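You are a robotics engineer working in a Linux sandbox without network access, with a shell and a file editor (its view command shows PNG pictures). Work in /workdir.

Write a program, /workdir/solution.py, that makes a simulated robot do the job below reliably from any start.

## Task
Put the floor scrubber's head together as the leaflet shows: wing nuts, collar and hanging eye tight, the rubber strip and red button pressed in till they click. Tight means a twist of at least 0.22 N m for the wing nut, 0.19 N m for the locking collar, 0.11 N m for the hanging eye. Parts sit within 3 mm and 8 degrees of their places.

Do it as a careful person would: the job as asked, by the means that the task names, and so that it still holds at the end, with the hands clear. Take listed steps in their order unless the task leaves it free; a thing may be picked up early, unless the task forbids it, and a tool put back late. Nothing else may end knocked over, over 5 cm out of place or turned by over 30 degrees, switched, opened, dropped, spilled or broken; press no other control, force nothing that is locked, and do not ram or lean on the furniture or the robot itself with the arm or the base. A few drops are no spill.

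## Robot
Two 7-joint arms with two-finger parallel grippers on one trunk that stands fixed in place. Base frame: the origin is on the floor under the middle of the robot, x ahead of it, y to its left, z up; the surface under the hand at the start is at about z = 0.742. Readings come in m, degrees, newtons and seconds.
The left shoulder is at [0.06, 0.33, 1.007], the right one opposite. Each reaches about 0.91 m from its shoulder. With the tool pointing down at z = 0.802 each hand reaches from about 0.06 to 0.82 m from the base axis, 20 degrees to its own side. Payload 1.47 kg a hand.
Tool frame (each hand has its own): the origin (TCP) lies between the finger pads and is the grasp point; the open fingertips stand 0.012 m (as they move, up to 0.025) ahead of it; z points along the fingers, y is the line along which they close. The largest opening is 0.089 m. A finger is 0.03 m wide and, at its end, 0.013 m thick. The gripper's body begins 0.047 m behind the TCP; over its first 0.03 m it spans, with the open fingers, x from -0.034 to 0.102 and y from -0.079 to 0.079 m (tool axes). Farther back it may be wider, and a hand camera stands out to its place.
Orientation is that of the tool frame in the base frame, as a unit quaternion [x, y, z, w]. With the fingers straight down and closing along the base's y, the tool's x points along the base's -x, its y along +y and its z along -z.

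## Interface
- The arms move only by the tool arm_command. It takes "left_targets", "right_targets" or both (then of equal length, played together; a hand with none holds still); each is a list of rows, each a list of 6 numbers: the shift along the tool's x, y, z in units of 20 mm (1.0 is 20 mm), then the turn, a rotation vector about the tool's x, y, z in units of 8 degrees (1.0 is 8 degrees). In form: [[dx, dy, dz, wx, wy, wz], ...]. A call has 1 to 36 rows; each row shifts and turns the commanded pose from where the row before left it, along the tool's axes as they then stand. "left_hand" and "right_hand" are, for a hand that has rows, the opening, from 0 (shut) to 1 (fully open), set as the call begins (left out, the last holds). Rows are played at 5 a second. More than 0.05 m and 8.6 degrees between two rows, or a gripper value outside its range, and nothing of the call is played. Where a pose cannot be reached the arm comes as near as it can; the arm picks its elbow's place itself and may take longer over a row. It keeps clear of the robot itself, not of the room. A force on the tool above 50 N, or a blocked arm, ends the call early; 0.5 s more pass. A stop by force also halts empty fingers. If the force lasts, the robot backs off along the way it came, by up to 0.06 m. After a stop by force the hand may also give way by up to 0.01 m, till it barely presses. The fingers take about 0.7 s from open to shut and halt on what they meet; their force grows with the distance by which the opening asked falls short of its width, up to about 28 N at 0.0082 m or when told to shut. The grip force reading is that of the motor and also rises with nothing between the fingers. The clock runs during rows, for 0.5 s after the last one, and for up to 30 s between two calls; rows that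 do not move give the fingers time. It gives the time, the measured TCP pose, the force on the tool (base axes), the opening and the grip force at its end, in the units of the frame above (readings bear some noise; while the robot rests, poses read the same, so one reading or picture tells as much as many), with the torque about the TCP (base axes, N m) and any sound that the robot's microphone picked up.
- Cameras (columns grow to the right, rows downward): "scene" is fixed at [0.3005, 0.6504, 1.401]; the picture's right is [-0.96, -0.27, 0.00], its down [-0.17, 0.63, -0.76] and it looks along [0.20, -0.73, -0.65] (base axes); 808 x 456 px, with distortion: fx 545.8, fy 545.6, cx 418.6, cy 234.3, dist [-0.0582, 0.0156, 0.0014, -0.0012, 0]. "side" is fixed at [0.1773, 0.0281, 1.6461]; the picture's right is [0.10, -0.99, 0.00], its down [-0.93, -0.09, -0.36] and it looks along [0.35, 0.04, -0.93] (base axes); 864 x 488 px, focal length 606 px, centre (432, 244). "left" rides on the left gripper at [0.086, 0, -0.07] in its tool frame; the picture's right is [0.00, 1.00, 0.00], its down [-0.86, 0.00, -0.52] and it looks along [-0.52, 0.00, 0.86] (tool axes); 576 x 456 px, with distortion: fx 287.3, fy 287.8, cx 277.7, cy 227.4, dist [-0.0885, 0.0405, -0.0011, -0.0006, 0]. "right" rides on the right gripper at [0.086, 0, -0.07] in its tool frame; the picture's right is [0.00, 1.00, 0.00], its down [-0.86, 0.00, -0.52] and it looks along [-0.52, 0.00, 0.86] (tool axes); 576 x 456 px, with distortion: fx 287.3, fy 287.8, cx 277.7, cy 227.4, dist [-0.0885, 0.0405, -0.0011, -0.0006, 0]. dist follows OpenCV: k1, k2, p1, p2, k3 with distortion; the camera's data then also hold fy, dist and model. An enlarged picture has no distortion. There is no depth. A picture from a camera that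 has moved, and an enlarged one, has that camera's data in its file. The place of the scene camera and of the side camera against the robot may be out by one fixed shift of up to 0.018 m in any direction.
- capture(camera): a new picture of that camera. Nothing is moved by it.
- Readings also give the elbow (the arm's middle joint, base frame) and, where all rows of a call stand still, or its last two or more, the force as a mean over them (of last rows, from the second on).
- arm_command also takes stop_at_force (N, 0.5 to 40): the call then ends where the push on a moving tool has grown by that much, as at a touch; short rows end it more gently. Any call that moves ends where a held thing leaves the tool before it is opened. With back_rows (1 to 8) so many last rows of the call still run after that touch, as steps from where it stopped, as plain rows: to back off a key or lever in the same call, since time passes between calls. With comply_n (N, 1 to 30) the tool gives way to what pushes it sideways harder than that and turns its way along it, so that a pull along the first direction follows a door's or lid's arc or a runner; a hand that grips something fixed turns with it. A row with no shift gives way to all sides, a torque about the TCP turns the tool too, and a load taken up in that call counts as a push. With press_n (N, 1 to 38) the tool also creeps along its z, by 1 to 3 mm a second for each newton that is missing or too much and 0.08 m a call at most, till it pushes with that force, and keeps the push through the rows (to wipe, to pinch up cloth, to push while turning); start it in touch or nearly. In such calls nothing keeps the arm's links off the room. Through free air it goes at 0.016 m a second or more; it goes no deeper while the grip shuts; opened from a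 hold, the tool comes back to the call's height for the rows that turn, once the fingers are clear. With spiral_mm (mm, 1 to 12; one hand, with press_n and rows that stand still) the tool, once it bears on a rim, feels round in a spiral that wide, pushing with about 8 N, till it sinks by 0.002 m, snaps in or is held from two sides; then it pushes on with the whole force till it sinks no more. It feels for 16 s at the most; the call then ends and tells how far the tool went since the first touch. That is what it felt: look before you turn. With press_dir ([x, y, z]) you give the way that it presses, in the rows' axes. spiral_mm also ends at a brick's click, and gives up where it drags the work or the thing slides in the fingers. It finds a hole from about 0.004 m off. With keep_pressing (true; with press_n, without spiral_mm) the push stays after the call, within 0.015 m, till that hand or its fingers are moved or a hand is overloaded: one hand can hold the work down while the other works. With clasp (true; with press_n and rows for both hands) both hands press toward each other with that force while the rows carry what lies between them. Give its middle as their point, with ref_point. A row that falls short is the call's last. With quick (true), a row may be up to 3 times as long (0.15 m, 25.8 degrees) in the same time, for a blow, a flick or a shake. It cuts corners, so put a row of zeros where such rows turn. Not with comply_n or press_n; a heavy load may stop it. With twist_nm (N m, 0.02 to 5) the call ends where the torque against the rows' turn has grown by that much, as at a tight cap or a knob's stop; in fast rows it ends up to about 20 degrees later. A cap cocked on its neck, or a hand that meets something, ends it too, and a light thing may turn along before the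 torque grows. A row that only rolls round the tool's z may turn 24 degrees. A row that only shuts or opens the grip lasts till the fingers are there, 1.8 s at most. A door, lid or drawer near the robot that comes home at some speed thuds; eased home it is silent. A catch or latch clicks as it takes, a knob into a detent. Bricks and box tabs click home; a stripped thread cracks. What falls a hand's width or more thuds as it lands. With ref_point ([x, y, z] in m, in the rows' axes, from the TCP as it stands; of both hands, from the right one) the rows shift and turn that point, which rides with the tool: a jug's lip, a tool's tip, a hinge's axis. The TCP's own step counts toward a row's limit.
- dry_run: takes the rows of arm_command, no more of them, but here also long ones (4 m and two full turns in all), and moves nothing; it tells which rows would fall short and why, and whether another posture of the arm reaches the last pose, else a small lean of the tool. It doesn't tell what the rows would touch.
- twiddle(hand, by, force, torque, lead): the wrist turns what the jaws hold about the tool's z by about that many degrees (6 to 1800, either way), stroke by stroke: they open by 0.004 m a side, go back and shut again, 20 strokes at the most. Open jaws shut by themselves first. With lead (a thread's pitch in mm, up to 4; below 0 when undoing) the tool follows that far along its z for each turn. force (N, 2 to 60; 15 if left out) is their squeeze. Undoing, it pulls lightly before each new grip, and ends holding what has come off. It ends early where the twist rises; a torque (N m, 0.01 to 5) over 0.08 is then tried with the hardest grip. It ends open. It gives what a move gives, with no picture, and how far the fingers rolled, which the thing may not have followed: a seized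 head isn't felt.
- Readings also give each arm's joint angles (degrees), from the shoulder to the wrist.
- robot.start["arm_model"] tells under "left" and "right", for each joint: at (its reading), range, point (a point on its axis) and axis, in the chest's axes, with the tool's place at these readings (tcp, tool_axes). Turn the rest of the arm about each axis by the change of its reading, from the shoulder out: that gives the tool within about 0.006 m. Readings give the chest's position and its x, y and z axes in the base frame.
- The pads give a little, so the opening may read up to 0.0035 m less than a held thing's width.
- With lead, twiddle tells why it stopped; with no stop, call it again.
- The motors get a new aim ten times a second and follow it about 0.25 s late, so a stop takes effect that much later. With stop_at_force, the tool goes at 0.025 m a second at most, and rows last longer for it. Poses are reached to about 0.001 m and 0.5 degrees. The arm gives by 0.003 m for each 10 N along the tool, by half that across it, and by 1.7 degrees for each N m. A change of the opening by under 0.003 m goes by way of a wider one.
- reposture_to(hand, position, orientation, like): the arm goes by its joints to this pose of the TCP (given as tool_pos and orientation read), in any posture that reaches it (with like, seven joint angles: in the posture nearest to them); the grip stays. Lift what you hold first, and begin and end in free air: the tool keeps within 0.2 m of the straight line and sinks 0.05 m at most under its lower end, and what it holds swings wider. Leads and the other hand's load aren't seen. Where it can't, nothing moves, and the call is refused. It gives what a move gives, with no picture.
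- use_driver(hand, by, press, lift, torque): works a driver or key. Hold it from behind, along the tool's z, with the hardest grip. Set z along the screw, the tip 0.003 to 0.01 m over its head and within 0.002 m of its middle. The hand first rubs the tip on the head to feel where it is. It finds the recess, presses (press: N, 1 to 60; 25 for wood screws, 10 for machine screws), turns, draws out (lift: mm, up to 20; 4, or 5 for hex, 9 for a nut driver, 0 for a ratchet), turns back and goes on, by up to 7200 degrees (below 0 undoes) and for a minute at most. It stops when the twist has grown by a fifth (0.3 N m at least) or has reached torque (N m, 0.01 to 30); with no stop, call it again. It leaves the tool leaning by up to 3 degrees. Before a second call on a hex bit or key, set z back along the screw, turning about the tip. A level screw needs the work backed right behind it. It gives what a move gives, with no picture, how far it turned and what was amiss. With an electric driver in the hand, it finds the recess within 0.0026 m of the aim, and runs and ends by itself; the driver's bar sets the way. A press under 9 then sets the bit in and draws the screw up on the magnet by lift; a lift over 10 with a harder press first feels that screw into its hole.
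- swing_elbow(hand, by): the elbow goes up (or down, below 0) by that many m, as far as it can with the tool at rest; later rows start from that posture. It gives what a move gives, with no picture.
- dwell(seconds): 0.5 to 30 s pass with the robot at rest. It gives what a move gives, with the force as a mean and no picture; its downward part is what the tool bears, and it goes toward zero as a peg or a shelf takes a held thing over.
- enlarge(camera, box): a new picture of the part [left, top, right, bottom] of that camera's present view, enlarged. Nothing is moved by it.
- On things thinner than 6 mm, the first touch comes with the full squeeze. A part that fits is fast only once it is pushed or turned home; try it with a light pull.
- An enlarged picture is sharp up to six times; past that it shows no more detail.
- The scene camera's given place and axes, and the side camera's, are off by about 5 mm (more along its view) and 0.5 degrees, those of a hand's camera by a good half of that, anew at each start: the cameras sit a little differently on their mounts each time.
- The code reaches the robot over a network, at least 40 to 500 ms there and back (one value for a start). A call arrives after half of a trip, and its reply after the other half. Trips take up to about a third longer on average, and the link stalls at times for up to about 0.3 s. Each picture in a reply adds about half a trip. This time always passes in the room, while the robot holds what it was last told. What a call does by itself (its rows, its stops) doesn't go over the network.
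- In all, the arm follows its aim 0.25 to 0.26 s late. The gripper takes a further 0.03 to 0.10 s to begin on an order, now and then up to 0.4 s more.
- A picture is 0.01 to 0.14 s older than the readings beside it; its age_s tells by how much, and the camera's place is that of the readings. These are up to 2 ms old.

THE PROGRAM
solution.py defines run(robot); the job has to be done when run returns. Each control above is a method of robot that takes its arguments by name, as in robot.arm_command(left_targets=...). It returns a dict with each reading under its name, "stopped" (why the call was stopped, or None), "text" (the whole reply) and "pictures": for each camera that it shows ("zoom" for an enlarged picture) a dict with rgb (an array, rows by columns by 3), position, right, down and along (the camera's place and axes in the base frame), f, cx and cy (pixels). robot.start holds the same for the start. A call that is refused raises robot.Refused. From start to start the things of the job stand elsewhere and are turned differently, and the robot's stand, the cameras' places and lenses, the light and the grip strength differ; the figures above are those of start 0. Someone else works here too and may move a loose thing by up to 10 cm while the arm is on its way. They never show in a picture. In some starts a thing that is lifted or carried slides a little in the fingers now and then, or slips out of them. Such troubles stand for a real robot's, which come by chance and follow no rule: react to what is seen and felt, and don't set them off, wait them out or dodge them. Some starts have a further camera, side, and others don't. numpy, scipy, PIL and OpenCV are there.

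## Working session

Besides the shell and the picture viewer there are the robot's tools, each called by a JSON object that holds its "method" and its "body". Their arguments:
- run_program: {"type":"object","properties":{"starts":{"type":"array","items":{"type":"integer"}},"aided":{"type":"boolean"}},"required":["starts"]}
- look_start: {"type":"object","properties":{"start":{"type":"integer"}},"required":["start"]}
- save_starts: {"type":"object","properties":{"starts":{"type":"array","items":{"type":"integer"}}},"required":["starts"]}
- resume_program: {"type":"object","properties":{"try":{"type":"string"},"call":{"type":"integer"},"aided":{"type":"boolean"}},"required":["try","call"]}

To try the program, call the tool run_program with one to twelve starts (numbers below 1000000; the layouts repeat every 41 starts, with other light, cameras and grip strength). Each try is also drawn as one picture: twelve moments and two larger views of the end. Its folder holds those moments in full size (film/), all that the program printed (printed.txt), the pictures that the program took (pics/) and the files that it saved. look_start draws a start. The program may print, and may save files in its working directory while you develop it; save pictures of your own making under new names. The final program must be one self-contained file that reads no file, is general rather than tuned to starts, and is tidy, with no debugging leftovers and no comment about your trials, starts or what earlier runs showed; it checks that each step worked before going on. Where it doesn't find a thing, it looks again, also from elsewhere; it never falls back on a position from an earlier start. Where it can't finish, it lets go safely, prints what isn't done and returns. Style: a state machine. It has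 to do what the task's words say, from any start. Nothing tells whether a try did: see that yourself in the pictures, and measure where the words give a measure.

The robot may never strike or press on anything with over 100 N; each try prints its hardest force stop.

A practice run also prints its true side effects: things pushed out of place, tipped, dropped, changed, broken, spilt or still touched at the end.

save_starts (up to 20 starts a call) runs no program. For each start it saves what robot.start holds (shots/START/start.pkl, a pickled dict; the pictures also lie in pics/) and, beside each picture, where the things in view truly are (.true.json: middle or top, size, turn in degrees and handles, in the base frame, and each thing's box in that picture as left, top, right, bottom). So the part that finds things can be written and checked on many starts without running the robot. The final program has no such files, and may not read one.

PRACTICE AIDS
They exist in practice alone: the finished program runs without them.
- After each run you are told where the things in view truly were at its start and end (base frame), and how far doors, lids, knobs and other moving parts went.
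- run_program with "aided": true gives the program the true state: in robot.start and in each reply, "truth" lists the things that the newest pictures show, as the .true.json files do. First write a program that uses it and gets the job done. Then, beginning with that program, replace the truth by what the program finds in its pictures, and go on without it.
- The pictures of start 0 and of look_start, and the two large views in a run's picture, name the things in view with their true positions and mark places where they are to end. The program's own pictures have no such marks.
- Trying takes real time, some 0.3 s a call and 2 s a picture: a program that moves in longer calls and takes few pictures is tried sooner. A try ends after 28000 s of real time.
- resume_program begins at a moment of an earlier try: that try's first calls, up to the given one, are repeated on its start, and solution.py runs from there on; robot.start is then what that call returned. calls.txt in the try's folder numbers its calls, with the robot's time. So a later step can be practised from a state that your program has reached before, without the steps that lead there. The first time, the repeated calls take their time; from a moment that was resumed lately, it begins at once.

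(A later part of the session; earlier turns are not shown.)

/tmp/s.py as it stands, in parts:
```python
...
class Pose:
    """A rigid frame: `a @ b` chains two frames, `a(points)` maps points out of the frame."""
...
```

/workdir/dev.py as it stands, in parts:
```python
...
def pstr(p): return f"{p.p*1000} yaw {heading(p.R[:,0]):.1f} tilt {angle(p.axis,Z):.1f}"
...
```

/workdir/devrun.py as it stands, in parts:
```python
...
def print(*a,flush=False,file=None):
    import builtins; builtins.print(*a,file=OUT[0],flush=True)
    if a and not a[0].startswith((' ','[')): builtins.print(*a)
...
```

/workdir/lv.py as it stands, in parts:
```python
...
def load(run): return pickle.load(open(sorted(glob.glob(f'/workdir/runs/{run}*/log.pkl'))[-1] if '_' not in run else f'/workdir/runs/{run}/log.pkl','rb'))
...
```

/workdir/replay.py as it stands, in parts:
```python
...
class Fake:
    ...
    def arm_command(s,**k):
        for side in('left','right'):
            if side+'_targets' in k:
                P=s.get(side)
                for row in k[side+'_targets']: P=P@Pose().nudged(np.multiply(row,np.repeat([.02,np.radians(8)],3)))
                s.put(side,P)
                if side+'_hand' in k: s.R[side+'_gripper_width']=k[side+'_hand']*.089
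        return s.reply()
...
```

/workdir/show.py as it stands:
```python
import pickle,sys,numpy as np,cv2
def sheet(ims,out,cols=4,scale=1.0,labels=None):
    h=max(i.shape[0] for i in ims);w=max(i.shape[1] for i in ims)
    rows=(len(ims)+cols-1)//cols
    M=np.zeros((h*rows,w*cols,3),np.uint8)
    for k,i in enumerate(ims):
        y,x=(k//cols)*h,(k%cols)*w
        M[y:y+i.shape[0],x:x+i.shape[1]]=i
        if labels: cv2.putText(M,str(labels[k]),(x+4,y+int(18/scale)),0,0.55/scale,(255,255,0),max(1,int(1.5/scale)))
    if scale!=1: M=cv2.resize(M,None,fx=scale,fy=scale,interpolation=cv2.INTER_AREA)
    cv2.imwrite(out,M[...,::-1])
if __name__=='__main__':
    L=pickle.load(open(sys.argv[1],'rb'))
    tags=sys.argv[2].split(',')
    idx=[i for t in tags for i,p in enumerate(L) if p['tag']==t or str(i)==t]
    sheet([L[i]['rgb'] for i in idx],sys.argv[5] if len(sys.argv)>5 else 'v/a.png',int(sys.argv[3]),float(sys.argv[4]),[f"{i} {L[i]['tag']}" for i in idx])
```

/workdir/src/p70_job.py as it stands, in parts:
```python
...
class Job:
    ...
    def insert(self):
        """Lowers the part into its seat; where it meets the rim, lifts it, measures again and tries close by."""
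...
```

```bash
cd /workdir && cat q.py build.py dev.py devrun.py lv.py; python q.py 037 46 | cut -c1-220 | head -120
```

```text
"""q.py RUN [starts]: digest of a dev run"""
import sys,glob,re
import numpy as np
for d in sorted(glob.glob(f'/workdir/runs/{sys.argv[1]}_start*'),key=lambda d:int(d.split('start')[1])):
    if sys.argv[2:] and d.split('start')[1] not in sys.argv[2:]: continue
    L=open((glob.glob(d+'/dev.txt')+[d+'/printed.txt'])[0]).read().split('\n'); print('==',d.split('/')[-1]); st=''; hops=0; tw=[]; shown=False; dry=0
    def out(l):
        global shown
        if not shown: print(st); shown=True
        print('   ',re.sub(r' +',' ',l.strip())[:170])
    for l in L:
        if l.startswith('['):
            if hops>2: out(f'{hops} touches')
            if tw: out(f'twists {len(tw)}: {tw[-4:]}')
            if dry: out(f'{dry} dry runs failed')
            st=re.sub(r'\[\d+s real (\d+) sim (\d+) ',r'[\1s ',l); hops=dry=0; tw=[]; shown=False
            if re.search('RECOVER|MAKE_ROOM|SET_DOWN|FINISH',l): print(st if 'FINISH' not in l else l); shown=True
            continue
        if not l.startswith(' '):
            if l.strip(): out('>>> '+l)
            continue
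        q=re.search(r' q(\d\.\d+)',l); e=re.search(r'err\[(.*?)\]',l)
        if 'INSERT' in st and 'feel 2 TOUCH' in l: hops+=1
        if 'twist ' in l and 'spin' in l: tw.append(float(l.split()[1]))
        elif 'dry run' in l: dry+=1
        elif '!!' in l and 'torque grew' not in l: out(l if 'snap' not in l else 'snap')
        elif 'NOT FOUND' in l or ' j [' in l or 'swing_elbow' in l: out(l)
        elif 'cost' in l and float(re.search(r'cost (\S+)',l)[1])>8: out(l)
        elif q and float(q[1])<(.33 if 'CALIB' not in st else .15): out(l)
        elif e and np.abs(np.array(e[1].split(),float)).max()>(1.6 if 'SORT' not in st else 4): out(l)
        elif 'hand #' in l and (np.abs(np.array(re.search(r'd\[(.*?)\]',l)[1].split(),float)).max()>.8 or np.abs(np.array(re.search(r' r\[(.*?)\]',l)[1].split(),float)).max()>2.5): out(l)
        elif 'BLOCK' in l and 'CALIB' not in st and np.abs(np.array(re.search(r'\[(.*?)\]',l)[1].split(),float)).max()>3: out(l)
"""build.py [dev 'args']: writes solution.py (single file), or the dev wrapper"""
import sys,glob
if len(sys.argv)>1:
    open('/workdir/solution.py','w').write("import sys; sys.path.insert(0,'/workdir')\nfrom devrun import *\ndef run(robot): devrun(robot,%s)\n"%(sys.argv[2] if len(sys.argv)>2 else ''))
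else:
    open('/workdir/solution.py','w').write(''.join(open(f).read() for f in sorted(glob.glob('/workdir/src/p*.py'))))
"""dev helper: execs all src parts into this namespace"""
import glob,pickle,sys,os,time
for _f in sorted(glob.glob('/workdir/src/p*.py')): exec(compile(open(_f).read(),_f,'exec'))
from show import sheet
np.set_printoptions(precision=2,suppress=True,linewidth=170)
def draw(view,items,others=()):
    im=view.rgb.copy()
    for k,(shape,pose) in enumerate(items):
        px=view.contour(shape,pose,others)[1]
        for a in px: cv2.circle(im,tuple(int(x) for x in np.round(a*16)),16,[(0,255,255),(255,0,255),(0,255,0),(255,255,0)][k%4],-1,cv2.LINE_AA,4)
    return im
_c,_s=np.cos(np.radians(31.17)),np.sin(np.radians(31.17))
NOM=Pose([0.086,0,-0.07],np.array([[0,1,0],[-_c,0,-_s],[-_s,0,_c]]).T)
def mountx(x): return NOM@Pose(np.array(x[3:])*MM,Rotation.from_rotvec(np.array(x[:3])*MM).as_matrix())
def pstr(p): return f"{p.p*1000} yaw {heading(p.R[:,0]):.1f} tilt {angle(p.axis,Z):.1f}"
def unpack(l):
    raw=l['raw'] if l['raw'].ndim==3 else cv2.imdecode(l['raw'],1)
    v=View(dict(rgb=raw,f=l['f'],cx=l['centre'][0]+.5,cy=l['centre'][1]+.5),Pose(*l['tool']),Pose(*l['mount']),l.get('wood',np.array([.14,.19])))
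    if 'width' in l: v.blind=[(FINGER,v.tool@f) for f in fingers(l['width'])]
    v.side=l.get('side'); v.tag=l['tag']
    return v
def survey(s):
    L,T=pickle.load(open(sorted(glob.glob(f'/workdir/runs/*_start{s}/survey.pkl'))[-1],'rb'))
    return [unpack(l) for l in L],T
def ortho(v,z=.744,x0=.38,x1=.86,y0=-.42,y1=.56,px=0.001):
    ys,xs=np.meshgrid(np.arange(y1,y0,-px),np.arange(x1,x0,-px))
    P=np.stack([xs,ys,np.full_like(xs,z)],-1); return cv2.remap(v.rgb,v.project(P).astype(np.float32),None,cv2.INTER_LINEAR)
def rel(a,b):
    d=a.inv@b; return f"d{d.p*1000} r{Rotation.from_matrix(d.R).as_rotvec(degrees=True)}"
"""development wrapper: logs states, fits and forces"""
import sys,os,time,traceback
import dev
from dev import *
LOG=[]; NS=vars(dev)
def pack(v): return dict(raw=cv2.imencode('.jpg',v.rgb,[1,93])[1],f=v.f,centre=v.centre,tool=(v.tool.p,v.tool.R),mount=(v.mount.p,v.mount.R),wood=v.wood[1:],blind=[(p.p,p.R) for _,p in v.blind])
SH={id(NS[n]):n for n in('BLOCK','PLATE','NUT','COLLET','COLLAR','EYE','BUTTON','STRIP','BOARD','GAUGE')}
CUR={}
def note(tag,shape,pose,views,others,guess=None,**k):
    LOG.append(dict(tag=tag,t=CUR['job'].arms[0].readings['t'],shape=SH[id(shape)],pose=(pose.p,pose.R),guess=guess and (guess.p,guess.R),views=[pack(v) for v in views if v.size[0]<700],others=[(SH[id(s)],p.p,p.R) for s,p in others],**k))
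    return len(LOG)-1
def rel(a,b):
    d=a.inv@b; return f"d{d.p*1000} r{Rotation.from_matrix(d.R).as_rotvec(degrees=True)}"
def terr(name,pose,shape):
    T=[t for t in CUR['job'].arms[0].readings.get('truth',[]) if t['name']==name.replace('red','colour')]
    if not T: return ''
    t=min(T,key=lambda t:np.linalg.norm(pose(shape.centre)-t['centre'])); return f"err{(pose(shape.centre)-t['centre'])*1000} tt{t['tilt']}"
def hook(name,after):
    f=NS[name]
    if hasattr(f,'hooked'): return
    def g(*a,**k):
        r=f(*a,**k); after(r,*a,**k); return r
    g.hooked=1; NS[name]=g
OUT=[sys.stdout]
def print(*a,flush=False,file=None):
    import builtins; builtins.print(*a,file=OUT[0],flush=True)
    if a and not a[0].startswith((' ','[')): builtins.print(*a)
NS['print']=print
def P(*a): print('     ',*a,flush=True)
hook('find_part',lambda r,kind,guess,views,others:P('part #%d'%note('part',kind.shape,r[1],views,others,guess),'q%.2f'%r[0],pstr(r[1]),terr(kind.name,r[1],kind.shape)))
hook('find_level',lambda r,kind,guess,views,reach,deg,others=(),spot=0:P(SH[id(kind.shape)],'#%d'%note('level',kind.shape,r[1],views,others,guess),'q%.2f'%r[0],'moved',(guess.inv@r[1]).p[:2]*1000,'%.2f'%heading((guess.inv@r[1]).R[:,0])))
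hook('find_in_hand',lambda r,kind,pose,pinched,views,others:P('hand #%d'%note('hand',kind.shape,r[1],views,others,pose,pinched=(pinched.p,pinched.R)),'q%.2f'%r[0],rel(pinched,r[1]@pose.inv@pinched),terr(kind.name,r[1],kind.shape)))
hook('find_seated',lambda r,world,part,views:P('seated #%d'%note('seated',part.shape,world.block@r[1],views,world.solids(part)),'q%.2f'%r[0],pstr(part.seat.inv@r[1]),terr(part.name,world.block@r[1],part.shape)))
hook('calibrate',lambda r,shape,start,guesses,views:P('mount',rel(NOM,r[1]),[round(agreement(shape,r[0],[v]),2) for v in views],note('cal',shape,r[0],views,[])))
hook('sort_out',lambda r,world,*a:[P(p.name,pstr(p.lying),terr(p.name,p.lying,p.shape)) if p.lying else P(p.name,'NOT FOUND') for p in world.parts if not p.seated])
_feel,_twist,_grip,_call,_follow=Arm.feel,Arm.twist,Arm.grip,Arm.call,Arm.can_follow
def feel(s,goal,force,step=MM):
    r=_feel(s,goal,force,step); j=CUR['job']
    P('feel',force,'TOUCH' if r else 'free','off',(s.pose.p-goal.p)*1000,'F',s.read('ft_force'),('held '+pstr(j.held_pose(s))) if s.load and j.way.goal.side is not None else ''); return r
def twist(s,n):
    r=_twist(s,n)
    if n>1: P('twist %.3f spin %.0f w %.1f'%(r,s.spin(s.pose),s.width*1000),'F',s.read('ft_force'))
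    return r
def call(s,control,**k):
    j0=s.read('joint angles'); t0=time.time(); r=_call(s,control,**k); CUR['calls']+=1; CUR['sim']=CUR.get('sim',0)+time.time()-t0
    if control in('reposture_to','swing_elbow'): P(control,s.side,j0[:3],s.read('joint angles')[:3])
    x=[l for l in r['text'].split('\n') if 'heard' in l or 'reach' in l]
    if x or (r.get('stopped') and 'as much as' not in r['stopped']): P('!!',s.side,control,(r.get('stopped') or '')[:150],[l[:200] for l in x])
    return r
def follow(s,*g):
    r=_follow(s,*g); CUR['calls']+=1
    if not r:
        fr=s.route(*g); rows=[row for a,b in zip((s.aim,*fr),fr) for row in rows_between(a,b,1.0,90)]
        P('dry run failed',s.side,len(rows),s.robot.dry_run(**{f'{s.side}_targets':rows})['text'][:400].replace('\n',' '))
    return r
def grip(s,o):
    r=_grip(s,o)
    if o==0 and CUR['state']!='screw': P('grip w %.1f'%(r*1000),'ff',s.read('finger_force'))
    elif o==0: CUR['ws'].append(round(r*1000,1))
    return r
Arm.feel,Arm.twist,Arm.call,Arm.can_follow,Arm.grip=feel,twist,call,follow,grip
def wrap_state(name):
    f=getattr(Job,name)
    def g(self):
        CUR['state']=name; CUR['ws']=[]
        print(f"[{self.arms[0].readings['t']:.0f}s real {time.time()-CUR['t0']:.0f} sim {CUR.get('sim',0):.0f} c{CUR['calls']}] {name.upper()} {self.part.name}",flush=True)
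        if name=='pick':
            w=self.way; g_=w.grasp; T=picking_frame(w.arm,self.part.lying,g_,w.start)
            P(w.arm.side,'cost %.1f'%w.cost,'w%.1f'%(g_.width*1000),'point in tool',g_.tool.inv(g_.point)*1000,'lean %.0f'%(angle(g_.tool.axis,-Z)*np.sign(g_.tool.R[2,0])),'picklean %.0f spin %.0f'%(angle(T.axis,-Z),w.arm.spin(T)),w.start,'side',w.goal.side)
        try: return f(self)
        except Setback:
            for a in self.arms: P(a.side,'j',a.read('joint angles'),'p',a.pose.p*1000,'aimgap %.1f'%(a.pose.gap(a.aim)[0]*1000),'F',a.read('ft_force'))
            raise
        finally:
            if CUR['ws']: P('widths',CUR['ws'])
    setattr(Job,name,g)
for s in State: wrap_state(s.value)
def devrun(robot,only=None,setup=None):
    OUT[0]=open('dev.txt','w'); LOG.clear(); j=Job(robot); CUR.update(job=j,t0=time.time(),calls=0)
    P({k:v for k,v in os.environ.items() if 'THREAD' in k},cv2.getNumThreads())
    if only is not None:
        for i,p in enumerate(j.world.parts): p.done=i not in only
    if setup: setup(j)
    try: j.run()
    except Exception: print(traceback.format_exc())
    import resource; P('peak MB',resource.getrusage(0).ru_maxrss//1024,'cpu %.0f'%time.process_time())
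    pickle.dump(LOG,open('log.pkl','wb'))
"""lv.py run ids [cols scale] : draw logged fits"""
from dev import *
import dev
def load(run): return pickle.load(open(sorted(glob.glob(f'/workdir/runs/{run}*/log.pkl'))[-1] if '_' not in run else f'/workdir/runs/{run}/log.pkl','rb'))
def views_of(e):
    V=[]
    for l in e['views']:
        v=View(dict(rgb=cv2.imdecode(l['raw'],1),f=l['f'],cx=l['centre'][0]+.5,cy=l['centre'][1]+.5),Pose(*l['tool']),Pose(*l['mount']),l['wood']); v.blind=[(FINGER,Pose(*b)) for b in l['blind']]; V.append(v)
    return V
def others_of(e): return [(getattr(dev,n),Pose(p,R)) for n,p,R in e['others']]
if __name__=='__main__':
    ims=[];lab=[]
    for spec in sys.argv[1].split('+'):
        run,ids=spec.split(':'); L=load(run)
        for i in ids.split(','):
            i,*ks=i.split('.'); e=L[int(i)]
            for k,v in enumerate(views_of(e)):
                if ks and str(k) not in ks: continue
                ims.append(draw(v,[(getattr(dev,e['shape']),Pose(*e['pose']))],others_of(e))); lab.append(f"{i}.{k} {e['tag']}")
    sheet(ims,'v/a.png',int(sys.argv[2]) if len(sys.argv)>2 else 4,float(sys.argv[3]) if len(sys.argv)>3 else .6,lab)
== 037_start46
[347s c49] SORT socket plate
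    wing nut [ 459.82 -178.4 751.03] yaw 146.5 tilt 97.4 err[-31.84 63.66 -0.23] tt0
[933s c49] LOOK socket plate
    part #10 q0.05 [491.04 107.69 743.94] yaw 124.4 tilt 0.0 err[ 8.04 36.69 -0.06] tt0
    left j [ 12.9 6.4 9.1 141.6 -3.3 17.2 -43.3] p [493.7 152. 824.7] aimgap 0.1 F [ 0.8 -0.2 -0.2]
    right j [-17.5 11.1 -3.8 91.3 0.8 77.6 -0.5] p [ 560. -519.9 1039.4] aimgap 0.5 F [ 0.2 -0.3 -0.5]
    >>> socket plate, look: it is not where it was seen
[1002s c55] RECOVER socket plate
[1166s c82] SORT socket plate
    wing nut [636.19 319.01 739.2 ] yaw 52.4 tilt 0.0 err[ 0.19 2.01 -5.05] tt0
[1505s c155] SCREW wing nut
    twists 8: [0.237, 0.33, 0.33, 0.373]
[1828s c273] SCREW wing nut
    twists 9: [0.28, 0.33, 0.293, 0.347]
[2205s c428] SCREW locking collar
    twists 5: [0.197, 0.213, 0.27, 0.287]
[2443s c511] SCREW hanging eye
    twists 4: [-0.13, 0.123, 0.153, 0.197]
[2769s c576] PICK red button
    right cost 16.0 w17.8 point in tool [-5. 0. 22.5] lean 74 picklean 16 spin -17 (0, 0) side None
    left j [-13.7 10.8 -8.3 92. 1.7 77.1 -1.2] p [ 558.4 521.6 1039.3] aimgap 0.1 F [-0.9 0.4 0. ]
    right j [ 1.2 35.9 15.5 98.8 -5.1 61.9 18.5] p [ 559.4 -185.9 779.7] aimgap 0.0 F [-0.2 -0.1 -0.3]
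    >>> red button, pick: the fingers met something on the way down
[2775s c579] RECOVER red button
[2961s c611] PICK red button
    right cost 16.2 w17.8 point in tool [-5. -0. 22.5] lean 74 picklean 16 spin -16 (0, 0) side None
    left j [ -9.5 11.1 -12.8 91.5 2.5 77.6 -1.8] p [ 559.2 520.5 1040.6] aimgap 0.3 F [-0.2 -0.3 0.3]
    right j [ 6.6 35.2 9.3 98.7 -0.9 61.7 15.8] p [ 560. -184.5 779.9] aimgap 0.0 F [-0.2 -1.1 0.7]
    >>> red button, pick: the fingers met something on the way down
[2967s c614] RECOVER red button
[3168s c653] PICK red button
    right cost 17.2 w17.8 point in tool [-5. 0. 22.5] lean 74 picklean 16 spin -16 (0, 0) side None
    left j [-19.8 10.9 -1.1 91.6 0.2 77.4 -0.2] p [ 559.8 519.7 1040. ] aimgap 0.2 F [1. 0.2 0.7]
    right j [11.4 34.8 3.8 98.8 2.1 62. 13.5] p [ 558.4 -185.5 780.1] aimgap 0.0 F [-0.3 0.1 0. ]
    >>> red button, pick: the fingers met something on the way down
[3174s c656] RECOVER red button
[3357s c691] PICK red button
    right cost 10.8 w17.8 point in tool [-5. -0. 22.5] lean 74 picklean 16 spin -17 (0, 0) side None
    left j [-13.8 10.8 -7.8 91.5 1.4 77.6 -1. ] p [ 559.1 519.9 1041.7] aimgap 0.1 F [0.6 0.3 0.5]
    right j [14.1 34.8 0.5 98.8 4.3 62.1 12.5] p [ 558.6 -185.5 780. ] aimgap 0.0 F [-1.1 0.1 0.8]
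    >>> red button, pick: the fingers met something on the way down
[3361s c694] RECOVER red button
[3551s c731] PICK red button
    right cost 12.4 w17.8 point in tool [-5. -0. 22.5] lean 74 picklean 16 spin -17 (0, 0) side None
    left j [ -9.8 11.4 -12.5 91.2 2.5 77.7 -1.9] p [ 560.2 520.4 1040. ] aimgap 0.2 F [ 0.6 -0.4 -0.1]
    right j [ 7.8 35.1 7.8 98.9 0. 61.9 15.2] p [ 558.3 -185.7 779.6] aimgap 0.0 F [-1. -0.8 0.5]
    >>> red button, pick: the fingers met something on the way down
[3557s c734] RECOVER red button
[3627s c767] SORT red button
    STRIP #84 q0.32 moved [1.34 0.39] -0.04
[3744s c776] PICK red button
    right cost 8.5 w17.8 point in tool [-9. 0. 22.5] lean 90 picklean 0 spin -17 (0, 0) side None
    left j [-19.1 11.1 -1.9 91.2 0.3 77.7 0. ] p [ 560.2 519.6 1039.7] aimgap 0.3 F [ 0.6 -0.2 0. ]
    right j [ 13.5 25.3 2.8 116.9 -1.6 38.1 17.4] p [ 558. -184.8 779.2] aimgap 0.0 F [-0.2 0.5 0.9]
    >>> red button, pick: the fingers met something on the way down
[3750s c780] RECOVER red button
[3939s c819] PICK red button
    right cost 8.3 w17.8 point in tool [-5. -0. 22.5] lean 90 picklean 0 spin -17 (0, 0) side None
    left j [-13.8 11.4 -7.9 91.4 1.8 77.4 -0.8] p [ 561.4 519.3 1037.8] aimgap 0.3 F [ 0. 0.6 -0.1]
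    right j [ 9.3 24.8 7.2 118.1 -4.6 37.5 20. ] p [ 552.9 -185.1 778.5] aimgap 0.0 F [-0.2 -0.6 -0.3]
    >>> red button, pick: the fingers met something on the way down
[3944s c823] RECOVER red button
[4187s c863] PICK red button
    left cost 30.6 w17.8 point in tool [-12.5 0. 22.5] lean 106 picklean 16 spin 46 (0, 0) side None
    hand #90 q0.55 d[-0.54 -0.11 -1.24] r[-0.13 2.34 0.28] err[ 0.04 -0.15 0.19] tt90
[4199s c871] SET_DOWN red button
[4329s c890] PICK red button
    left cost 10.2 w17.8 point in tool [-9. 0. 21.5] lean -33 picklean 57 spin 93 (270, 0) side None
    hand #92 q0.55 d[-1.54 -0.14 1.22] r[-0.27 -0.42 0.27] err[ 0.32 0.08 -1.88] tt89
[4339s c897] SET_DOWN red button
[4377s c914] PICK red button
    right cost 11.9 w17.8 point in tool [-5. 0. 22.5] lean -8 picklean 55 spin -40 (270, 0) side 0
    hand #94 q0.48 d[ 2.26 0.22 -2.13] r[ 1.17 -4.55 -0. ] err[-0.42 -0.47 1.96] tt62
[4402s c926] INSERT red button
    snap
    3 touches
[4547s c999] INSERT_STRIP rubber strip
    snap
[4577s c1007] CHECK rubber strip
    BLOCK #110 q0.45 moved [4.68 0.08] -0.16
[2540s real 4608 sim 1873 c1015] FINISH rubber strip
    >>> The scrubber head is put together.
```

```bash
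cd /workdir && awk '/PICK red button/{c++} c>=1' runs/037_start46/dev.txt | cut -c1-200 | head -60; grep -n "LOOK red" -A3 runs/037_start46/dev.txt | head -20; ls runs/037_start46 runs/037_start46/film; cat runs/037_start46/printed.txt | tail -40 | cut -c1-250
```

```text
[1150s real 2769 sim 1217 c576] PICK red button
      right cost 16.0 w17.8 point in tool [-5.   0.  22.5] lean 74 picklean 16 spin -17 (0, 0) side None
      feel 3 TOUCH off [ 0.11 -0.77  1.64] F [-0.2 -0.1 -0.3] 
      left j [-13.7  10.8  -8.3  92.    1.7  77.1  -1.2] p [ 558.4  521.6 1039.3] aimgap 0.1 F [-0.9  0.4  0. ]
      right j [ 1.2 35.9 15.5 98.8 -5.1 61.9 18.5] p [ 559.4 -185.9  779.7] aimgap 0.0 F [-0.2 -0.1 -0.3]
red button, pick: the fingers met something on the way down
[1188s real 2775 sim 1223 c579] RECOVER red button
[1189s real 2776 sim 1224 c580] SURVEY red button
[1227s real 2859 sim 1260 c606] SORT red button
      STRIP #76 q0.46 moved [1.19 0.1 ] 0.12
      red button [ 535.14 -184.93  754.34] yaw 90.4 tilt 90.0 err[0.14 0.13 1.34] tt90
      rubber strip [660.41  90.54 744.  ] yaw 90.0 tilt 0.0 err[0.41 0.54 0.  ] tt0
[1227s real 2872 sim 1260 c606] CHOOSE red button
[1227s real 2872 sim 1260 c606] LOOK red button
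      part #77 q0.67 [ 535.33 -185.18  752.73] yaw 90.1 tilt 90.0 err[ 0.33 -0.17 -0.27] tt90
[1268s real 2893 sim 1276 c610] PLAN red button
[1268s real 2961 sim 1276 c611] PICK red button
      right cost 16.2 w17.8 point in tool [-5.  -0.  22.5] lean 74 picklean 16 spin -16 (0, 0) side None
      feel 3 TOUCH off [0.72 0.81 1.93] F [-0.2 -1.1  0.7] 
      left j [ -9.5  11.1 -12.8  91.5   2.5  77.6  -1.8] p [ 559.2  520.5 1040.6] aimgap 0.3 F [-0.2 -0.3  0.3]
      right j [ 6.6 35.2  9.3 98.7 -0.9 61.7 15.8] p [ 560.  -184.5  779.9] aimgap 0.0 F [-0.2 -1.1  0.7]
red button, pick: the fingers met something on the way down
[1306s real 2967 sim 1281 c614] RECOVER red button
[1308s real 2970 sim 1284 c616] SURVEY red button
      reposture_to left [ -7.1  10.9 -15.5] [-19.9  10.9  -1. ]
[1348s real 3069 sim 1332 c647] SORT red button
      STRIP #78 q0.37 moved [1.03 0.03] -0.03
      red button [ 535.27 -184.89  754.33] yaw 90.5 tilt 90.0 err[0.27 0.19 1.33] tt90
      rubber strip [660.47  90.38 744.  ] yaw 89.9 tilt 0.0 err[0.47 0.38 0.  ] tt0
[1348s real 3087 sim 1332 c647] CHOOSE red button
[1348s real 3087 sim 1332 c647] LOOK red button
      part #79 q0.67 [ 535.2  -185.16  752.85] yaw 89.9 tilt 90.0 err[ 0.2  -0.19 -0.15] tt90
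[1389s real 3108 sim 1349 c651] PLAN red button
[1389s real 3168 sim 1349 c653] PICK red button
      right cost 17.2 w17.8 point in tool [-5.   0.  22.5] lean 74 picklean 16 spin -16 (0, 0) side None
      feel 3 TOUCH off [-0.82 -0.37  2.73] F [-0.3  0.1  0. ] 
      left j [-19.8  10.9  -1.1  91.6   0.2  77.4  -0.2] p [ 559.8  519.7 1040. ] aimgap 0.2 F [1.  0.2 0.7]
      right j [11.4 34.8  3.8 98.8  2.1 62.  13.5] p [ 558.4 -185.5  780.1] aimgap 0.0 F [-0.3  0.1  0. ]
red button, pick: the fingers met something on the way down
[1427s real 3174 sim 1354 c656] RECOVER red button
[1430s real 3176 sim 1356 c658] SURVEY red button
[1467s real 3242 sim 1390 c684] SORT red button
      STRIP #80 q0.45 moved [ 0.61 -0.12] 0.31
      red button [ 535.23 -185.02  754.42] yaw 90.3 tilt 90.0 err[0.23 0.02 1.42] tt90
      rubber strip [660.62  89.96 744.  ] yaw 90.2 tilt 0.0 err[ 0.62 -0.04  0.  ] tt0
[1467s real 3255 sim 1390 c684] CHOOSE red button
[1467s real 3255 sim 1390 c684] LOOK red button
      part #81 q0.67 [ 535.19 -184.93  752.83] yaw 89.4 tilt 90.0 err[ 0.19 -0.02 -0.17] tt90
[1508s real 3276 sim 1408 c688] PLAN red button
[1508s real 3357 sim 1408 c691] PICK red button
      right cost 10.8 w17.8 point in tool [-5.  -0.  22.5] lean 74 picklean 16 spin -17 (0, 0) side None
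      feel 3 TOUCH off [-0.61 -0.25  1.94] F [-1.1  0.1  0.8] 
      left j [-13.8  10.8  -7.8  91.5   1.4  77.6  -1. ] p [ 559.1  519.9 1041.7] aimgap 0.1 F [0.6 0.3 0.5]
      right j [14.1 34.8  0.5 98.8  4.3 62.1 12.5] p [ 558.6 -185.5  780. ] aimgap 0.0 F [-1.1  0.1  0.8]
red button, pick: the fingers met something on the way down
[1568s real 3361 sim 1413 c694] RECOVER red button
[1571s real 3364 sim 1415 c696] SURVEY red button
      reposture_to right [ -7.1  11.4 -15.4] [-19.4  11.   -1.4]
[1610s real 3434 sim 1448 c723] SORT red button
      STRIP #82 q0.33 moved [ 0.46 -0.23] 0.42
235:[1133s real 2630 sim 1207 c570] LOOK red button
236-      part #75 q0.69 [ 535.28 -184.94  752.79] yaw 89.3 tilt 90.0 err[ 0.28 -0.05 -0.21] tt90
237-[1150s real 2647 sim 1217 c575] PLAN red button
238-[1150s real 2769 sim 1217 c576] PICK red button
--
251:[1227s real 2872 sim 1260 c606] LOOK red button
252-      part #77 q0.67 [ 535.33 -185.18  752.73] yaw 90.1 tilt 90.0 err[ 0.33 -0.17 -0.27] tt90
253-[1268s real 2893 sim 1276 c610] PLAN red button
254-[1268s real 2961 sim 1276 c611] PICK red button
--
268:[1348s real 3087 sim 1332 c647] LOOK red button
269-      part #79 q0.67 [ 535.2  -185.16  752.85] yaw 89.9 tilt 90.0 err[ 0.2  -0.19 -0.15] tt90
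270-[1389s real 3108 sim 1349 c651] PLAN red button
271-[1389s real 3168 sim 1349 c653] PICK red button
--
284:[1467s real 3255 sim 1390 c684] LOOK red button
285-      part #81 q0.67 [ 535.19 -184.93  752.83] yaw 89.4 tilt 90.0 err[ 0.19 -0.02 -0.17] tt90
286-[1508s real 3276 sim 1408 c688] PLAN red button
287-[1508s real 3357 sim 1408 c691] PICK red button
--
runs/037_start46:
calls.txt
dev.txt
film
film.png
log.pkl
pics
printed.txt
solution.py

runs/037_start46/film:
00_0s.png
01_40s.png
02_144s.png
03_307s.png
04_422s.png
05_586s.png
06_810s.png
07_1111s.png
08_1503s.png
09_1885s.png
10_2260s.png
11_2558s.png
socket plate, look: it is not where it was seen
red button, pick: the fingers met something on the way down
red button, pick: the fingers met something on the way down
red button, pick: the fingers met something on the way down
red button, pick: the fingers met something on the way down
red button, pick: the fingers met something on the way down
red button, pick: the fingers met something on the way down
red button, pick: the fingers met something on the way down
The scrubber head is put together.
```

```bash
cd /workdir && cat src/p20_shapes.py
```

```text
# ---------------------------------------------------------------- shapes of the parts (mm)

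def lathe(profile, sides=32):
    """Faces of a solid of revolution about z; its (radius, height) profile runs anticlockwise."""
    rim = [(np.cos(a), np.sin(a)) for a in np.linspace(0, 2 * np.pi, sides + 1)]
    faces = []
    for (r0, z0), (r1, z1) in zip(profile, profile[1:] + profile[:1]):
        for (c0, s0), (c1, s1) in zip(rim, rim[1:]) if r0 or r1 else []:
            face = [(r0 * c0, r0 * s0, z0), (r0 * c1, r0 * s1, z0), (r1 * c1, r1 * s1, z1), (r1 * c0, r1 * s0, z1)]
            faces.append(np.array(face[1:] if not r0 else face[:3] if not r1 else face))
    return faces


def prism(outline, z0, z1):
    """Faces of a convex, anticlockwise outline drawn out from z0 to z1."""
    sides = [[(*a, z0), (*b, z0), (*b, z1), (*a, z1)] for a, b in zip(outline, outline[1:] + outline[:1])]
    return [np.array(f, float) for f in sides + [[(*a, z1) for a in outline], [(*a, z0) for a in outline[::-1]]]]


def rectangle(x0, x1, y0, y1):
    return [(x0, y0), (x1, y0), (x1, y1), (x0, y1)]


def circle(x, y, r, sides=24):
    return [(x + r * np.cos(a), y + r * np.sin(a)) for a in np.arange(sides) * 2 * np.pi / sides]


def placed(faces, p=(0, 0, 0), R=None):
    return [Pose(p, R)(f) for f in faces]


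def box(x0, x1, y0, y1, z0, z1, rounding=0.0):
    """A box as its frame, its half sizes and the radius of its upright edges."""
    low, high = np.array([[x0, y0, z0], [x1, y1, z1]]) * MM
    return Pose((low + high) / 2), (high - low) / 2, rounding * MM


def post(x, y, radius, z0, z1):
    return box(x - radius, x + radius, y - radius, y + radius, z0, z1, radius)


def moved(boxes, pose, margin=0.0):
    return [(pose @ frame, half + margin, max(rounding + margin, 0)) for frame, half, rounding in boxes]


def dotted(boxes, spacing):
    """Points all over the faces of the boxes."""
    points = []
    for frame, half, rounding in boxes:
        grid = np.array(list(itertools.product(*[np.linspace(-1, 1, int(2 * h / spacing) + 2) for h in half])))
        dots = grid[np.abs(grid).max(1) == 1] * half
        corner = dots[:, :2] - np.clip(dots[:, :2], rounding - half[:2], half[:2] - rounding)
        dots[:, :2] -= unit(corner) * np.maximum(np.linalg.norm(corner, axis=1, keepdims=True) - rounding, 0)
        points.append(frame(dots))
    return np.concatenate(points)


class Shape:
    """Points along the edges of a solid, from which its outline in any view is picked.

    `openings` are (outline, height) pairs: the rims of holes in a face that looks up.
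    `boxes` are the room that it takes up. A solid that is `dark` shows no edges within its outline.
    The edges of a face cannot be told apart when it is seen at a slant whose sine is below `glancing`.
    """

    def __init__(self, faces, spacing, openings=(), boxes=(), dark=False):
        self.boxes, self.glancing = list(boxes), 0.0
        self.dots = dotted(boxes, 7 * MM) if boxes else None
        edges, triangles = {}, []
        for f in faces:
            normal = unit(np.cross(f[1] - f[0], f[2] - f[0]))
            triangles += [f[[0, i, i + 1]] for i in range(1, len(f) - 1)]
            for a, b in zip(f, np.roll(f, -1, 0)):
                key = frozenset((tuple(a.round(4) + 0), tuple(b.round(4) + 0)))
                edges.setdefault(key, [a, b, spacing]).append(normal)
        lines = [(*e, e[3] @ e[4] < 0.82 and not dark) for e in edges.values() if len(e) == 5 and e[3] @ e[4] < 0.9999]
        for outline, z in openings:
            ring = np.array([(*a, z) for a in outline])
            lines += [(a, b, spacing, Z, Z, True) for a, b in zip(ring, np.roll(ring, -1, 0))]
        rows = []
        for a, b, step, n1, n2, sharp in lines:
            count = max(1, round(np.linalg.norm(b - a) / step))
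            stretch = (b - a) / count * MM
            rows += [np.r_[a * MM + stretch * (i + 0.5), stretch, n1, n2, sharp] for i in range(count)]
        rows = np.array(rows)
        self.points, self.stretches, self.normals = rows[:, :3], rows[:, 3:6], rows[:, 6:12].reshape(-1, 2, 3)
        self.sharp = rows[:, 12] > 0
        self.triangles = np.array(triangles) * MM
        here = self.triangles.transpose(1, 0, 2)
        self.sides, self.moments = np.roll(here, -1, 0) - here, np.cross(here, np.roll(here, -1, 0))
        normals = np.cross(self.sides[0], self.sides[1])
        self.planes = np.c_[normals, np.einsum('ij,ij->i', normals, here[0])]
        self.centre = (self.points.min(0) + self.points.max(0)) / 2
        self.radius = float(np.linalg.norm(self.points - self.centre, axis=1).max())
        self.corners = np.unique(self.triangles.reshape(-1, 3).round(6), axis=0)
        self.skin = self.sprinkle(30)

    def sprinkle(self, count):
        """So many points spread evenly over the surface."""
        a, b, c = self.triangles.transpose(1, 0, 2)
        area = np.cumsum(np.linalg.norm(self.planes[:, :3], axis=1))
        k = np.searchsorted(area, (np.arange(count) + 0.5) / count * area[-1])
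        u, v = (np.arange(count)[:, None] * [0.7549, 0.5698] + 0.5).T[..., None] % 1
        return a[k] + np.sqrt(u) * ((b - a)[k] + v * (c - b)[k])

    def hides(self, eye, points):
        """Which of the points the solid hides from the eye, all in its own frame."""
        rays, middle = points - eye, self.centre - eye
        ways = unit(rays)
        if not np.any((ways @ middle) ** 2 > middle @ middle - (self.radius + 2 * MM) ** 2):
            return np.zeros(len(points), bool)
        depth = self.planes[:, 3] - self.planes[:, :3] @ eye
        front = depth < 0
        hit = self.planes[front, :3] @ (rays - 0.3 * MM * ways).T < depth[front, None]
        for moments, sides in zip(self.moments, self.sides):
            hit &= (moments[front] + sides[front] @ crossing(eye)) @ rays.T <= 0
        return hit.any(0)

    def facing(self, eye):
        """Indices of the edge points that would show from the eye if nothing hid them."""
        slants = np.einsum('ikj,ij->ki', self.normals, unit(eye - self.points))
        front = slants > 0
        vague = np.any(front & (slants < self.glancing), axis=0)
        return np.flatnonzero(np.where(self.sharp, front.any(0) & ~vague, front[0] != front[1]))

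    def outline(self, eye):
        index = self.facing(eye)
        return index[~self.hides(eye, self.points[index])]


ON_EDGE = turn(X, 90)
STUDS = [(-60, -7), (60, -7)]
EYE_HOLE, BUTTON_HOLE, SLOT_Y = (-118, -7), (118, -7), 21
EYE_RING = np.array([0, 0, 23.5])
STUD = lathe([(0, 0), (2.95, 0), (2.95, 18.7), (2, 20.1), (0, 20.1)], 16)
WING = placed(prism([(6, 0.2), (16.85, 12.5), (16.5, 18.6), (12, 19.5), (4.4, 8.6)], -1.45, 1.45), R=ON_EDGE)

BLOCK = Shape(prism(rectangle(-135, 135, -28.9, 28.9), -22.5, 0) + [f for s in STUDS for f in placed(STUD, (*s, 0))],
              2.0, [(circle(*EYE_HOLE, 2.95), 0), (circle(*BUTTON_HOLE, 5.37), 0),
                    (rectangle(-100.3, 100.3, SLOT_Y - 3.33, SLOT_Y + 3.33), 0)],
              [box(-135, 135, -29, 29, -52, 0)] + [post(*s, 3, 0, 20) for s in STUDS])
# The block as the gauge for calibrating the cameras, where its distance is not known well.
GAUGE = copy.copy(BLOCK)
GAUGE.glancing = 0.25
PLATE = Shape(prism(rectangle(-73.9, 73.9, -16.9, 16.9), 0, 4.9)
              + lathe([(15.1, 4.9), (15.1, 44), (13.75, 44), (13.75, 4.9)]),
              2.0, [(circle(x, 0, 3.7), 4.9) for x in (-60, 60)], [box(-74, 74, -17, 17, 0, 5), post(0, 0, 15.5, 5, 44)])
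NUT = Shape(lathe([(3.35, 0), (7, 0), (5.65, 9.85), (3.35, 9.85)], 24) + WING + placed(WING, R=turn(Z, 180)), 1.0,
            boxes=[post(0, 0, 7, 0, 10), box(-17, 17, -1.5, 1.5, 3, 20)])
COLLET = Shape(lathe([(10.2, 0), (11.8, 0), (11.8, 11.6), (15.1, 11.6), (13.5, 20.7), (10.2, 20.7)]), 1.5,
               boxes=[post(0, 0, 11.6, 0, 12), post(0, 0, 15.2, 12, 21)])
COLLAR = Shape(lathe([(16, 0), (20, 0), (20, 20.35), (18.6, 22), (11.6, 22), (11.6, 18.4), (16, 18.4)]), 1.5,
               boxes=[post(0, 0, 20, 0, 22)])
EYE = Shape(lathe([(0, 0), (1.95, 0), (1.95, 9.4), (6, 9.4), (6, 10.9), (0, 10.9)], 16)
            + placed(lathe(circle(10.45, 0, 2.25, 16)), EYE_RING, ON_EDGE), 1.5,
            boxes=[post(0, 0, 2.2, 0, 9), post(0, 0, 6, 8.5, 10.7), box(-12.8, 12.8, -2.3, 2.3, 10.7, 36.3)])
BUTTON = Shape(lathe([(0, 0), (4.2, 0), (5, 1), (5, 8.9), (9, 8.9), (9, 16.15), (7.2, 18), (0, 18)]), 1.5,
               boxes=[post(0, 0, 5, 0, 9), post(0, 0, 9, 9, 18)])
STRIP = Shape(placed(prism([(-2.9, 0), (2.9, 0), (2.9, 24.6), (1.15, 32), (-1.15, 32), (-2.9, 24.6)], -100, 100),
                     R=turn(Z, 90) @ ON_EDGE), 2.5, boxes=[box(-100, 100, -3, 3, 0, 32)], dark=True)

# The board that the job lies on; all that is fixed on and around it is given from the middle of its top.
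TABLE_LEVEL, BOARD_LEVEL, BLOCK_LEVEL = 0.740, 0.744, 0.796
BOARD = Shape(prism(rectangle(-110, 110, -225, 225), -4, 0) + prism(rectangle(-73, -44, -146.5, -117.5), 0, 11)
              + prism(rectangle(-70.5, -46.5, -204, -180), 0, 11),
              3.0, [(circle(x, y, 3.8), 0) for x in (-101.5, 101.5) for y in (-216.5, 216.5)])
GROUND = [box(-900, 900, -900, 900, -200, -4), box(-110, 110, -225, 225, -20, 0), box(-110, 110, 240, 700, -20, 0),
          box(-450, -40, -800, -258, -20, 0)]
LEAFLETS = (moved([box(0, 30, -215, 700, 0, 325)], Pose((0.116, 0, 0), turn(Y, 36)))
            + moved([box(0, 30, -800, -335, 0, 325)], Pose((0.018, 0, 0), turn(Y, 36))))
HOLDERS = [box(-73, -44, -146.5, -117.5, 0, 11), box(-70.5, -46.5, -204, -180, 0, 11), post(19.5, 190, 5, 0, 10),
           post(19.5, -190, 5, 0, 10), box(72, 98, 2, 22, 0, 16), box(72, 98, 148, 168, 0, 16)]
OTHER_JOBS = [post(-50, 325, 11, 0, 27), box(-78, 52, 390, 532, 0, 8), box(-90, 52, 425, 495, 0, 105),
              post(-13, 460, 30, 0, 155), box(-172, -148, -365, -281, 0, 168), box(-177, -137, -377, -273, 0, 16),
              box(-330, -235, -365, -280, 0, 78), box(-450, -40, -800, -380, 0, 60)]
CLIPS = Pose((0.085, 0.085, 0), turn(Z, 90))

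# One finger: its frame lies in the middle of the pad's front edge, z along the tool and y away from the other pad.
FINGER = Shape(prism(rectangle(-15.6, 15.6, -0.2, 7.8), -40, 0.6) + prism(rectangle(-10, 10, 7, 14.5), -45, -7)
               + prism(rectangle(-16, 16, 0, 32), -75, -35), 10.0,
               boxes=[box(-15, 15, 0, 7.5, -39, 0)]
               + moved([box(-12.5, 12.5, -11, 0, -50, 0)], Pose((0, 0.013, -0.009), turn(X, 21))))
PALM = [box(-8, 8, -79, 79, -85, -41), box(-34, 34, -50, 50, -150, -45), box(30, 110, -18, 18, -130, -65),
        box(-58, -30, -25, 25, -120, -80)]
WRIST = [post(0, 0, 50, -310, -150)]
FINGER_DOTS = dotted(FINGER.boxes, 6 * MM)
HAND_DOTS = np.r_[dotted(moved(PALM, Pose(), 2 * MM), 17 * MM), dotted(WRIST, 24 * MM)]
# The end of the left forearm, which bulges to its outer side: z along it, y along the wrist's hinge.
FOREARM_DOTS = dotted([box(-47, 47, -50, 105, -170, 47)], 24 * MM)


def fingertip(width):
    """How far the fingertips stand ahead of the tool's point at this opening."""
    return np.sqrt(0.055 ** 2 - (width / 2 - 0.009) ** 2) - 0.030


def fingers(width):
    """The frames of the two fingers on the tool."""
    return [Pose((0, side * width / 2, fingertip(width)), turn(Z, 90 - 90 * side)) for side in (1, -1)]


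def hand_boxes(width):
    return PALM + WRIST + [part for finger in fingers(width) for part in moved(FINGER.boxes, finger)]


@functools.lru_cache(maxsize=32)
def hand_dots(*widths):
    """Points all over the hand, with the fingers at each of these openings."""
    return np.concatenate([HAND_DOTS] + [finger(FINGER_DOTS) for width in widths for finger in fingers(width)])
```

```bash
cd /workdir && export OMP_NUM_THREADS=1 OPENBLAS_NUM_THREADS=1; grep -A3 "PICK red" runs/037_start46/dev.txt | grep -v "^--" | cut -c1-160 | grep -v " j \["; python lv.py 037_start46:75,77 2 1.0; grep -n "BLOCK" runs/037_start46/dev.txt | tail -3; ls runs/037_start46/pics | wc -l; ls runs/037_start46/pics | tail -3
```

```text
[1150s real 2769 sim 1217 c576] PICK red button
      right cost 16.0 w17.8 point in tool [-5.   0.  22.5] lean 74 picklean 16 spin -17 (0, 0) side None
      feel 3 TOUCH off [ 0.11 -0.77  1.64] F [-0.2 -0.1 -0.3] 
[1268s real 2961 sim 1276 c611] PICK red button
      right cost 16.2 w17.8 point in tool [-5.  -0.  22.5] lean 74 picklean 16 spin -16 (0, 0) side None
      feel 3 TOUCH off [0.72 0.81 1.93] F [-0.2 -1.1  0.7] 
[1389s real 3168 sim 1349 c653] PICK red button
      right cost 17.2 w17.8 point in tool [-5.   0.  22.5] lean 74 picklean 16 spin -16 (0, 0) side None
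      feel 3 TOUCH off [-0.82 -0.37  2.73] F [-0.3  0.1  0. ] 
[1508s real 3357 sim 1408 c691] PICK red button
      right cost 10.8 w17.8 point in tool [-5.  -0.  22.5] lean 74 picklean 16 spin -17 (0, 0) side None
      feel 3 TOUCH off [-0.61 -0.25  1.94] F [-1.1  0.1  0.8] 
[1650s real 3551 sim 1465 c731] PICK red button
      right cost 12.4 w17.8 point in tool [-5.  -0.  22.5] lean 74 picklean 16 spin -17 (0, 0) side None
      feel 3 TOUCH off [-0.87 -0.44  2.46] F [-1.  -0.8  0.5] 
[1794s real 3744 sim 1522 c776] PICK red button
      right cost 8.5 w17.8 point in tool [-9.   0.  22.5] lean 90 picklean 0 spin -17 (0, 0) side None
      feel 3 free off [0.93 0.47 0.52] F [-0.5 -0.2 -1.2] 
      feel 2.5 TOUCH off [0.63 0.47 4.02] F [-0.2  0.5  0.9] 
[1942s real 3939 sim 1580 c819] PICK red button
      right cost 8.3 w17.8 point in tool [-5.  -0.  22.5] lean 90 picklean 0 spin -17 (0, 0) side None
      feel 3 free off [-0.16  0.14  0.06] F [-0.3  0.  -0.8] 
      feel 2.5 TOUCH off [-0.46  0.14  3.66] F [-0.2 -0.6 -0.3] 
[2183s real 4187 sim 1640 c863] PICK red button
      left cost 30.6 w17.8 point in tool [-12.5   0.   22.5] lean 106 picklean 16 spin 46 (0, 0) side None
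      feel 3 free off [-0.21  0.03 -0.29] F [ 1.1  0.  -0.9] 
      feel 2.5 free off [-0.71  0.43  0.01] F [0.2 0.4 0.6] 
[2229s real 4329 sim 1670 c890] PICK red button
      left cost 10.2 w17.8 point in tool [-9.   0.  21.5] lean -33 picklean 57 spin 93 (270, 0) side None
      feel 3 free off [ 0.81  0.49 -0.53] F [ 0.3  0.4 -0.2] 
      feel 2.5 TOUCH off [0.61 0.09 0.86] F [-0.4 -1.1  1.3] 
[2356s real 4377 sim 1695 c914] PICK red button
      right cost 11.9 w17.8 point in tool [-5.   0.  22.5] lean -8 picklean 55 spin -40 (270, 0) side 0
      feel 3 free off [-0.35 -0.2   0.27] F [0.5 0.3 0.3] 
      feel 2.5 TOUCH off [0.05 0.4  1.79] F [0.4 0.5 0.6] 
422:      BLOCK #108 q0.77 moved [ 0.12 -0.06] 0.17
429:      BLOCK #110 q0.45 moved [4.68 0.08] -0.16
430:      BLOCK #111 q0.47 moved [-0.63  0.14] 0.11
852
990_zoom.png
994_zoom.json
994_zoom.png
```

View /workdir/v/a.png

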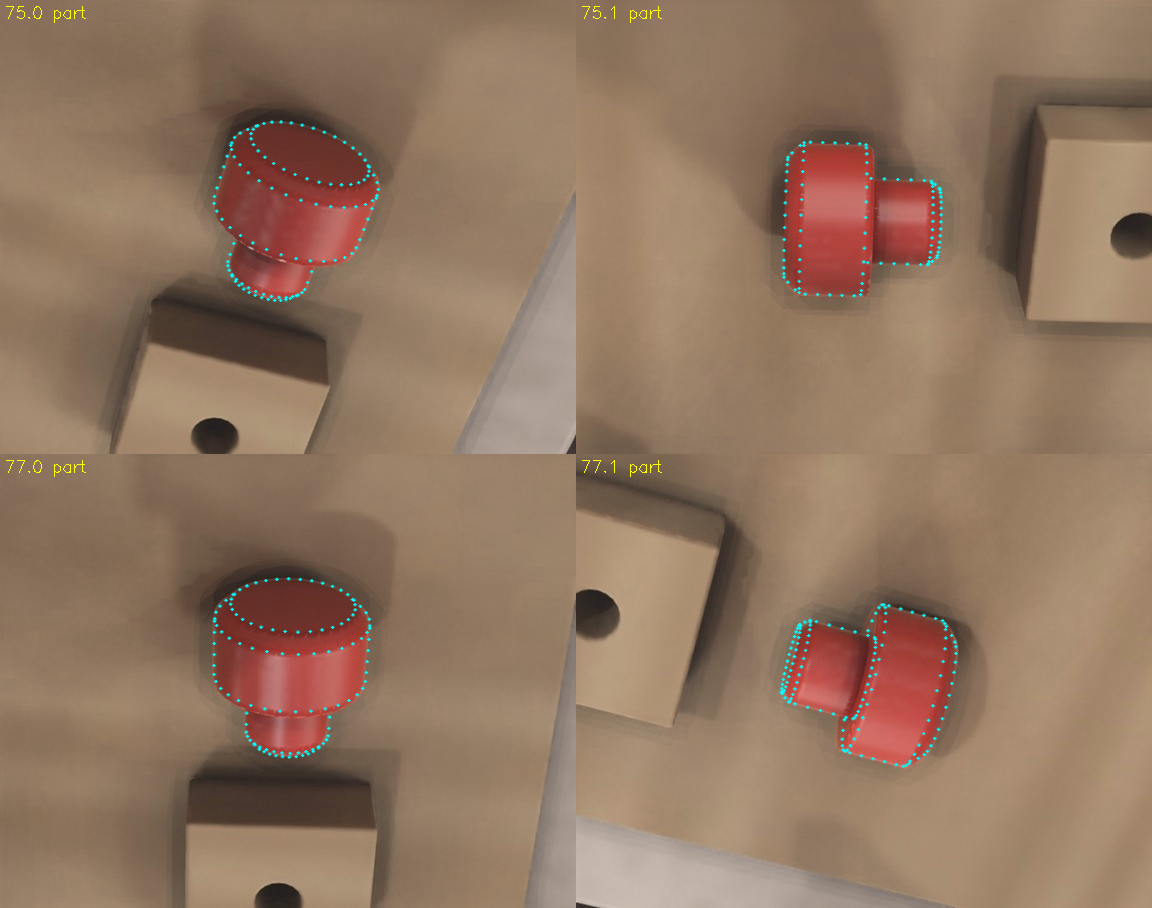

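```bash
cd /workdir && export OMP_NUM_THREADS=1 OPENBLAS_NUM_THREADS=1; cat > /tmp/t40.py <<'E'
import sys; sys.path.insert(0,'/workdir')
from lv import *
L=load('037_start46'); e=L[77]
for n,p,R in e['others']: print(n,pstr(Pose(p,R)))
for e in L[:12]:
    if e['shape']=='BOARD': print('board',pstr(Pose(*e['pose'])))
E
python /tmp/t40.py; sed -n '577,581p' runs/037_start46/calls.txt | cut -c1-400; ls runs/037_start46/pics | grep -E "^(57[0-9])_"
```

```text
BLOCK [583.11  -0.87 796.  ] yaw -89.0 tilt 0.0
PLATE [575.49  -1.47 796.  ] yaw 90.8 tilt 0.0
NUT [575.1   58.94 801.  ] yaw -49.4 tilt 0.0
NUT [577.53 -61.01 801.  ] yaw 97.9 tilt 0.0
COLLET [575.49  -1.32 828.  ] yaw 91.1 tilt 0.0
COLLAR [575.69  -1.33 831.  ] yaw -53.9 tilt 0.0
EYE [574.09 116.71 787.  ] yaw -85.2 tilt 0.0
STRIP [660.41  90.54 744.  ] yaw 90.0 tilt 0.0
board [575.35   4.51 744.  ] yaw -0.1 tilt 0.0
577 1184.8 s arm_command
578 1185.0 s enlarge
579 1187.8 s arm_command
580 1189.2 s arm_command
581 1193.4 s arm_command
```

```bash
cd /workdir && cat > solution.py <<'E'
import numpy as np
def run(robot):
    print(robot.start['text'])
    for cam in ('right','scene','side'):
        try: robot.capture(camera=cam)
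        except Exception as e: print(e)
    from scipy.spatial.transform import Rotation
    R=Rotation.from_quat(robot.start['right_orientation']).as_matrix()
    d=R.T@[0,0,-0.001]/0.02
    for k in range(4):
        r=robot.arm_command(right_targets=[[*d,0,0,0]]+[[0]*6]*4)
        print(r['right_tool_pos'],r['right_ft_force'],r['right_moment'],r['right_gripper_width'],r['stopped'])
    for cam in ('right','scene','side'):
        try: robot.capture(camera=cam)
        except Exception as e: print(e)
    robot.arm_command(left_targets=[[0]*6])
E
```

```text
(no output)
```

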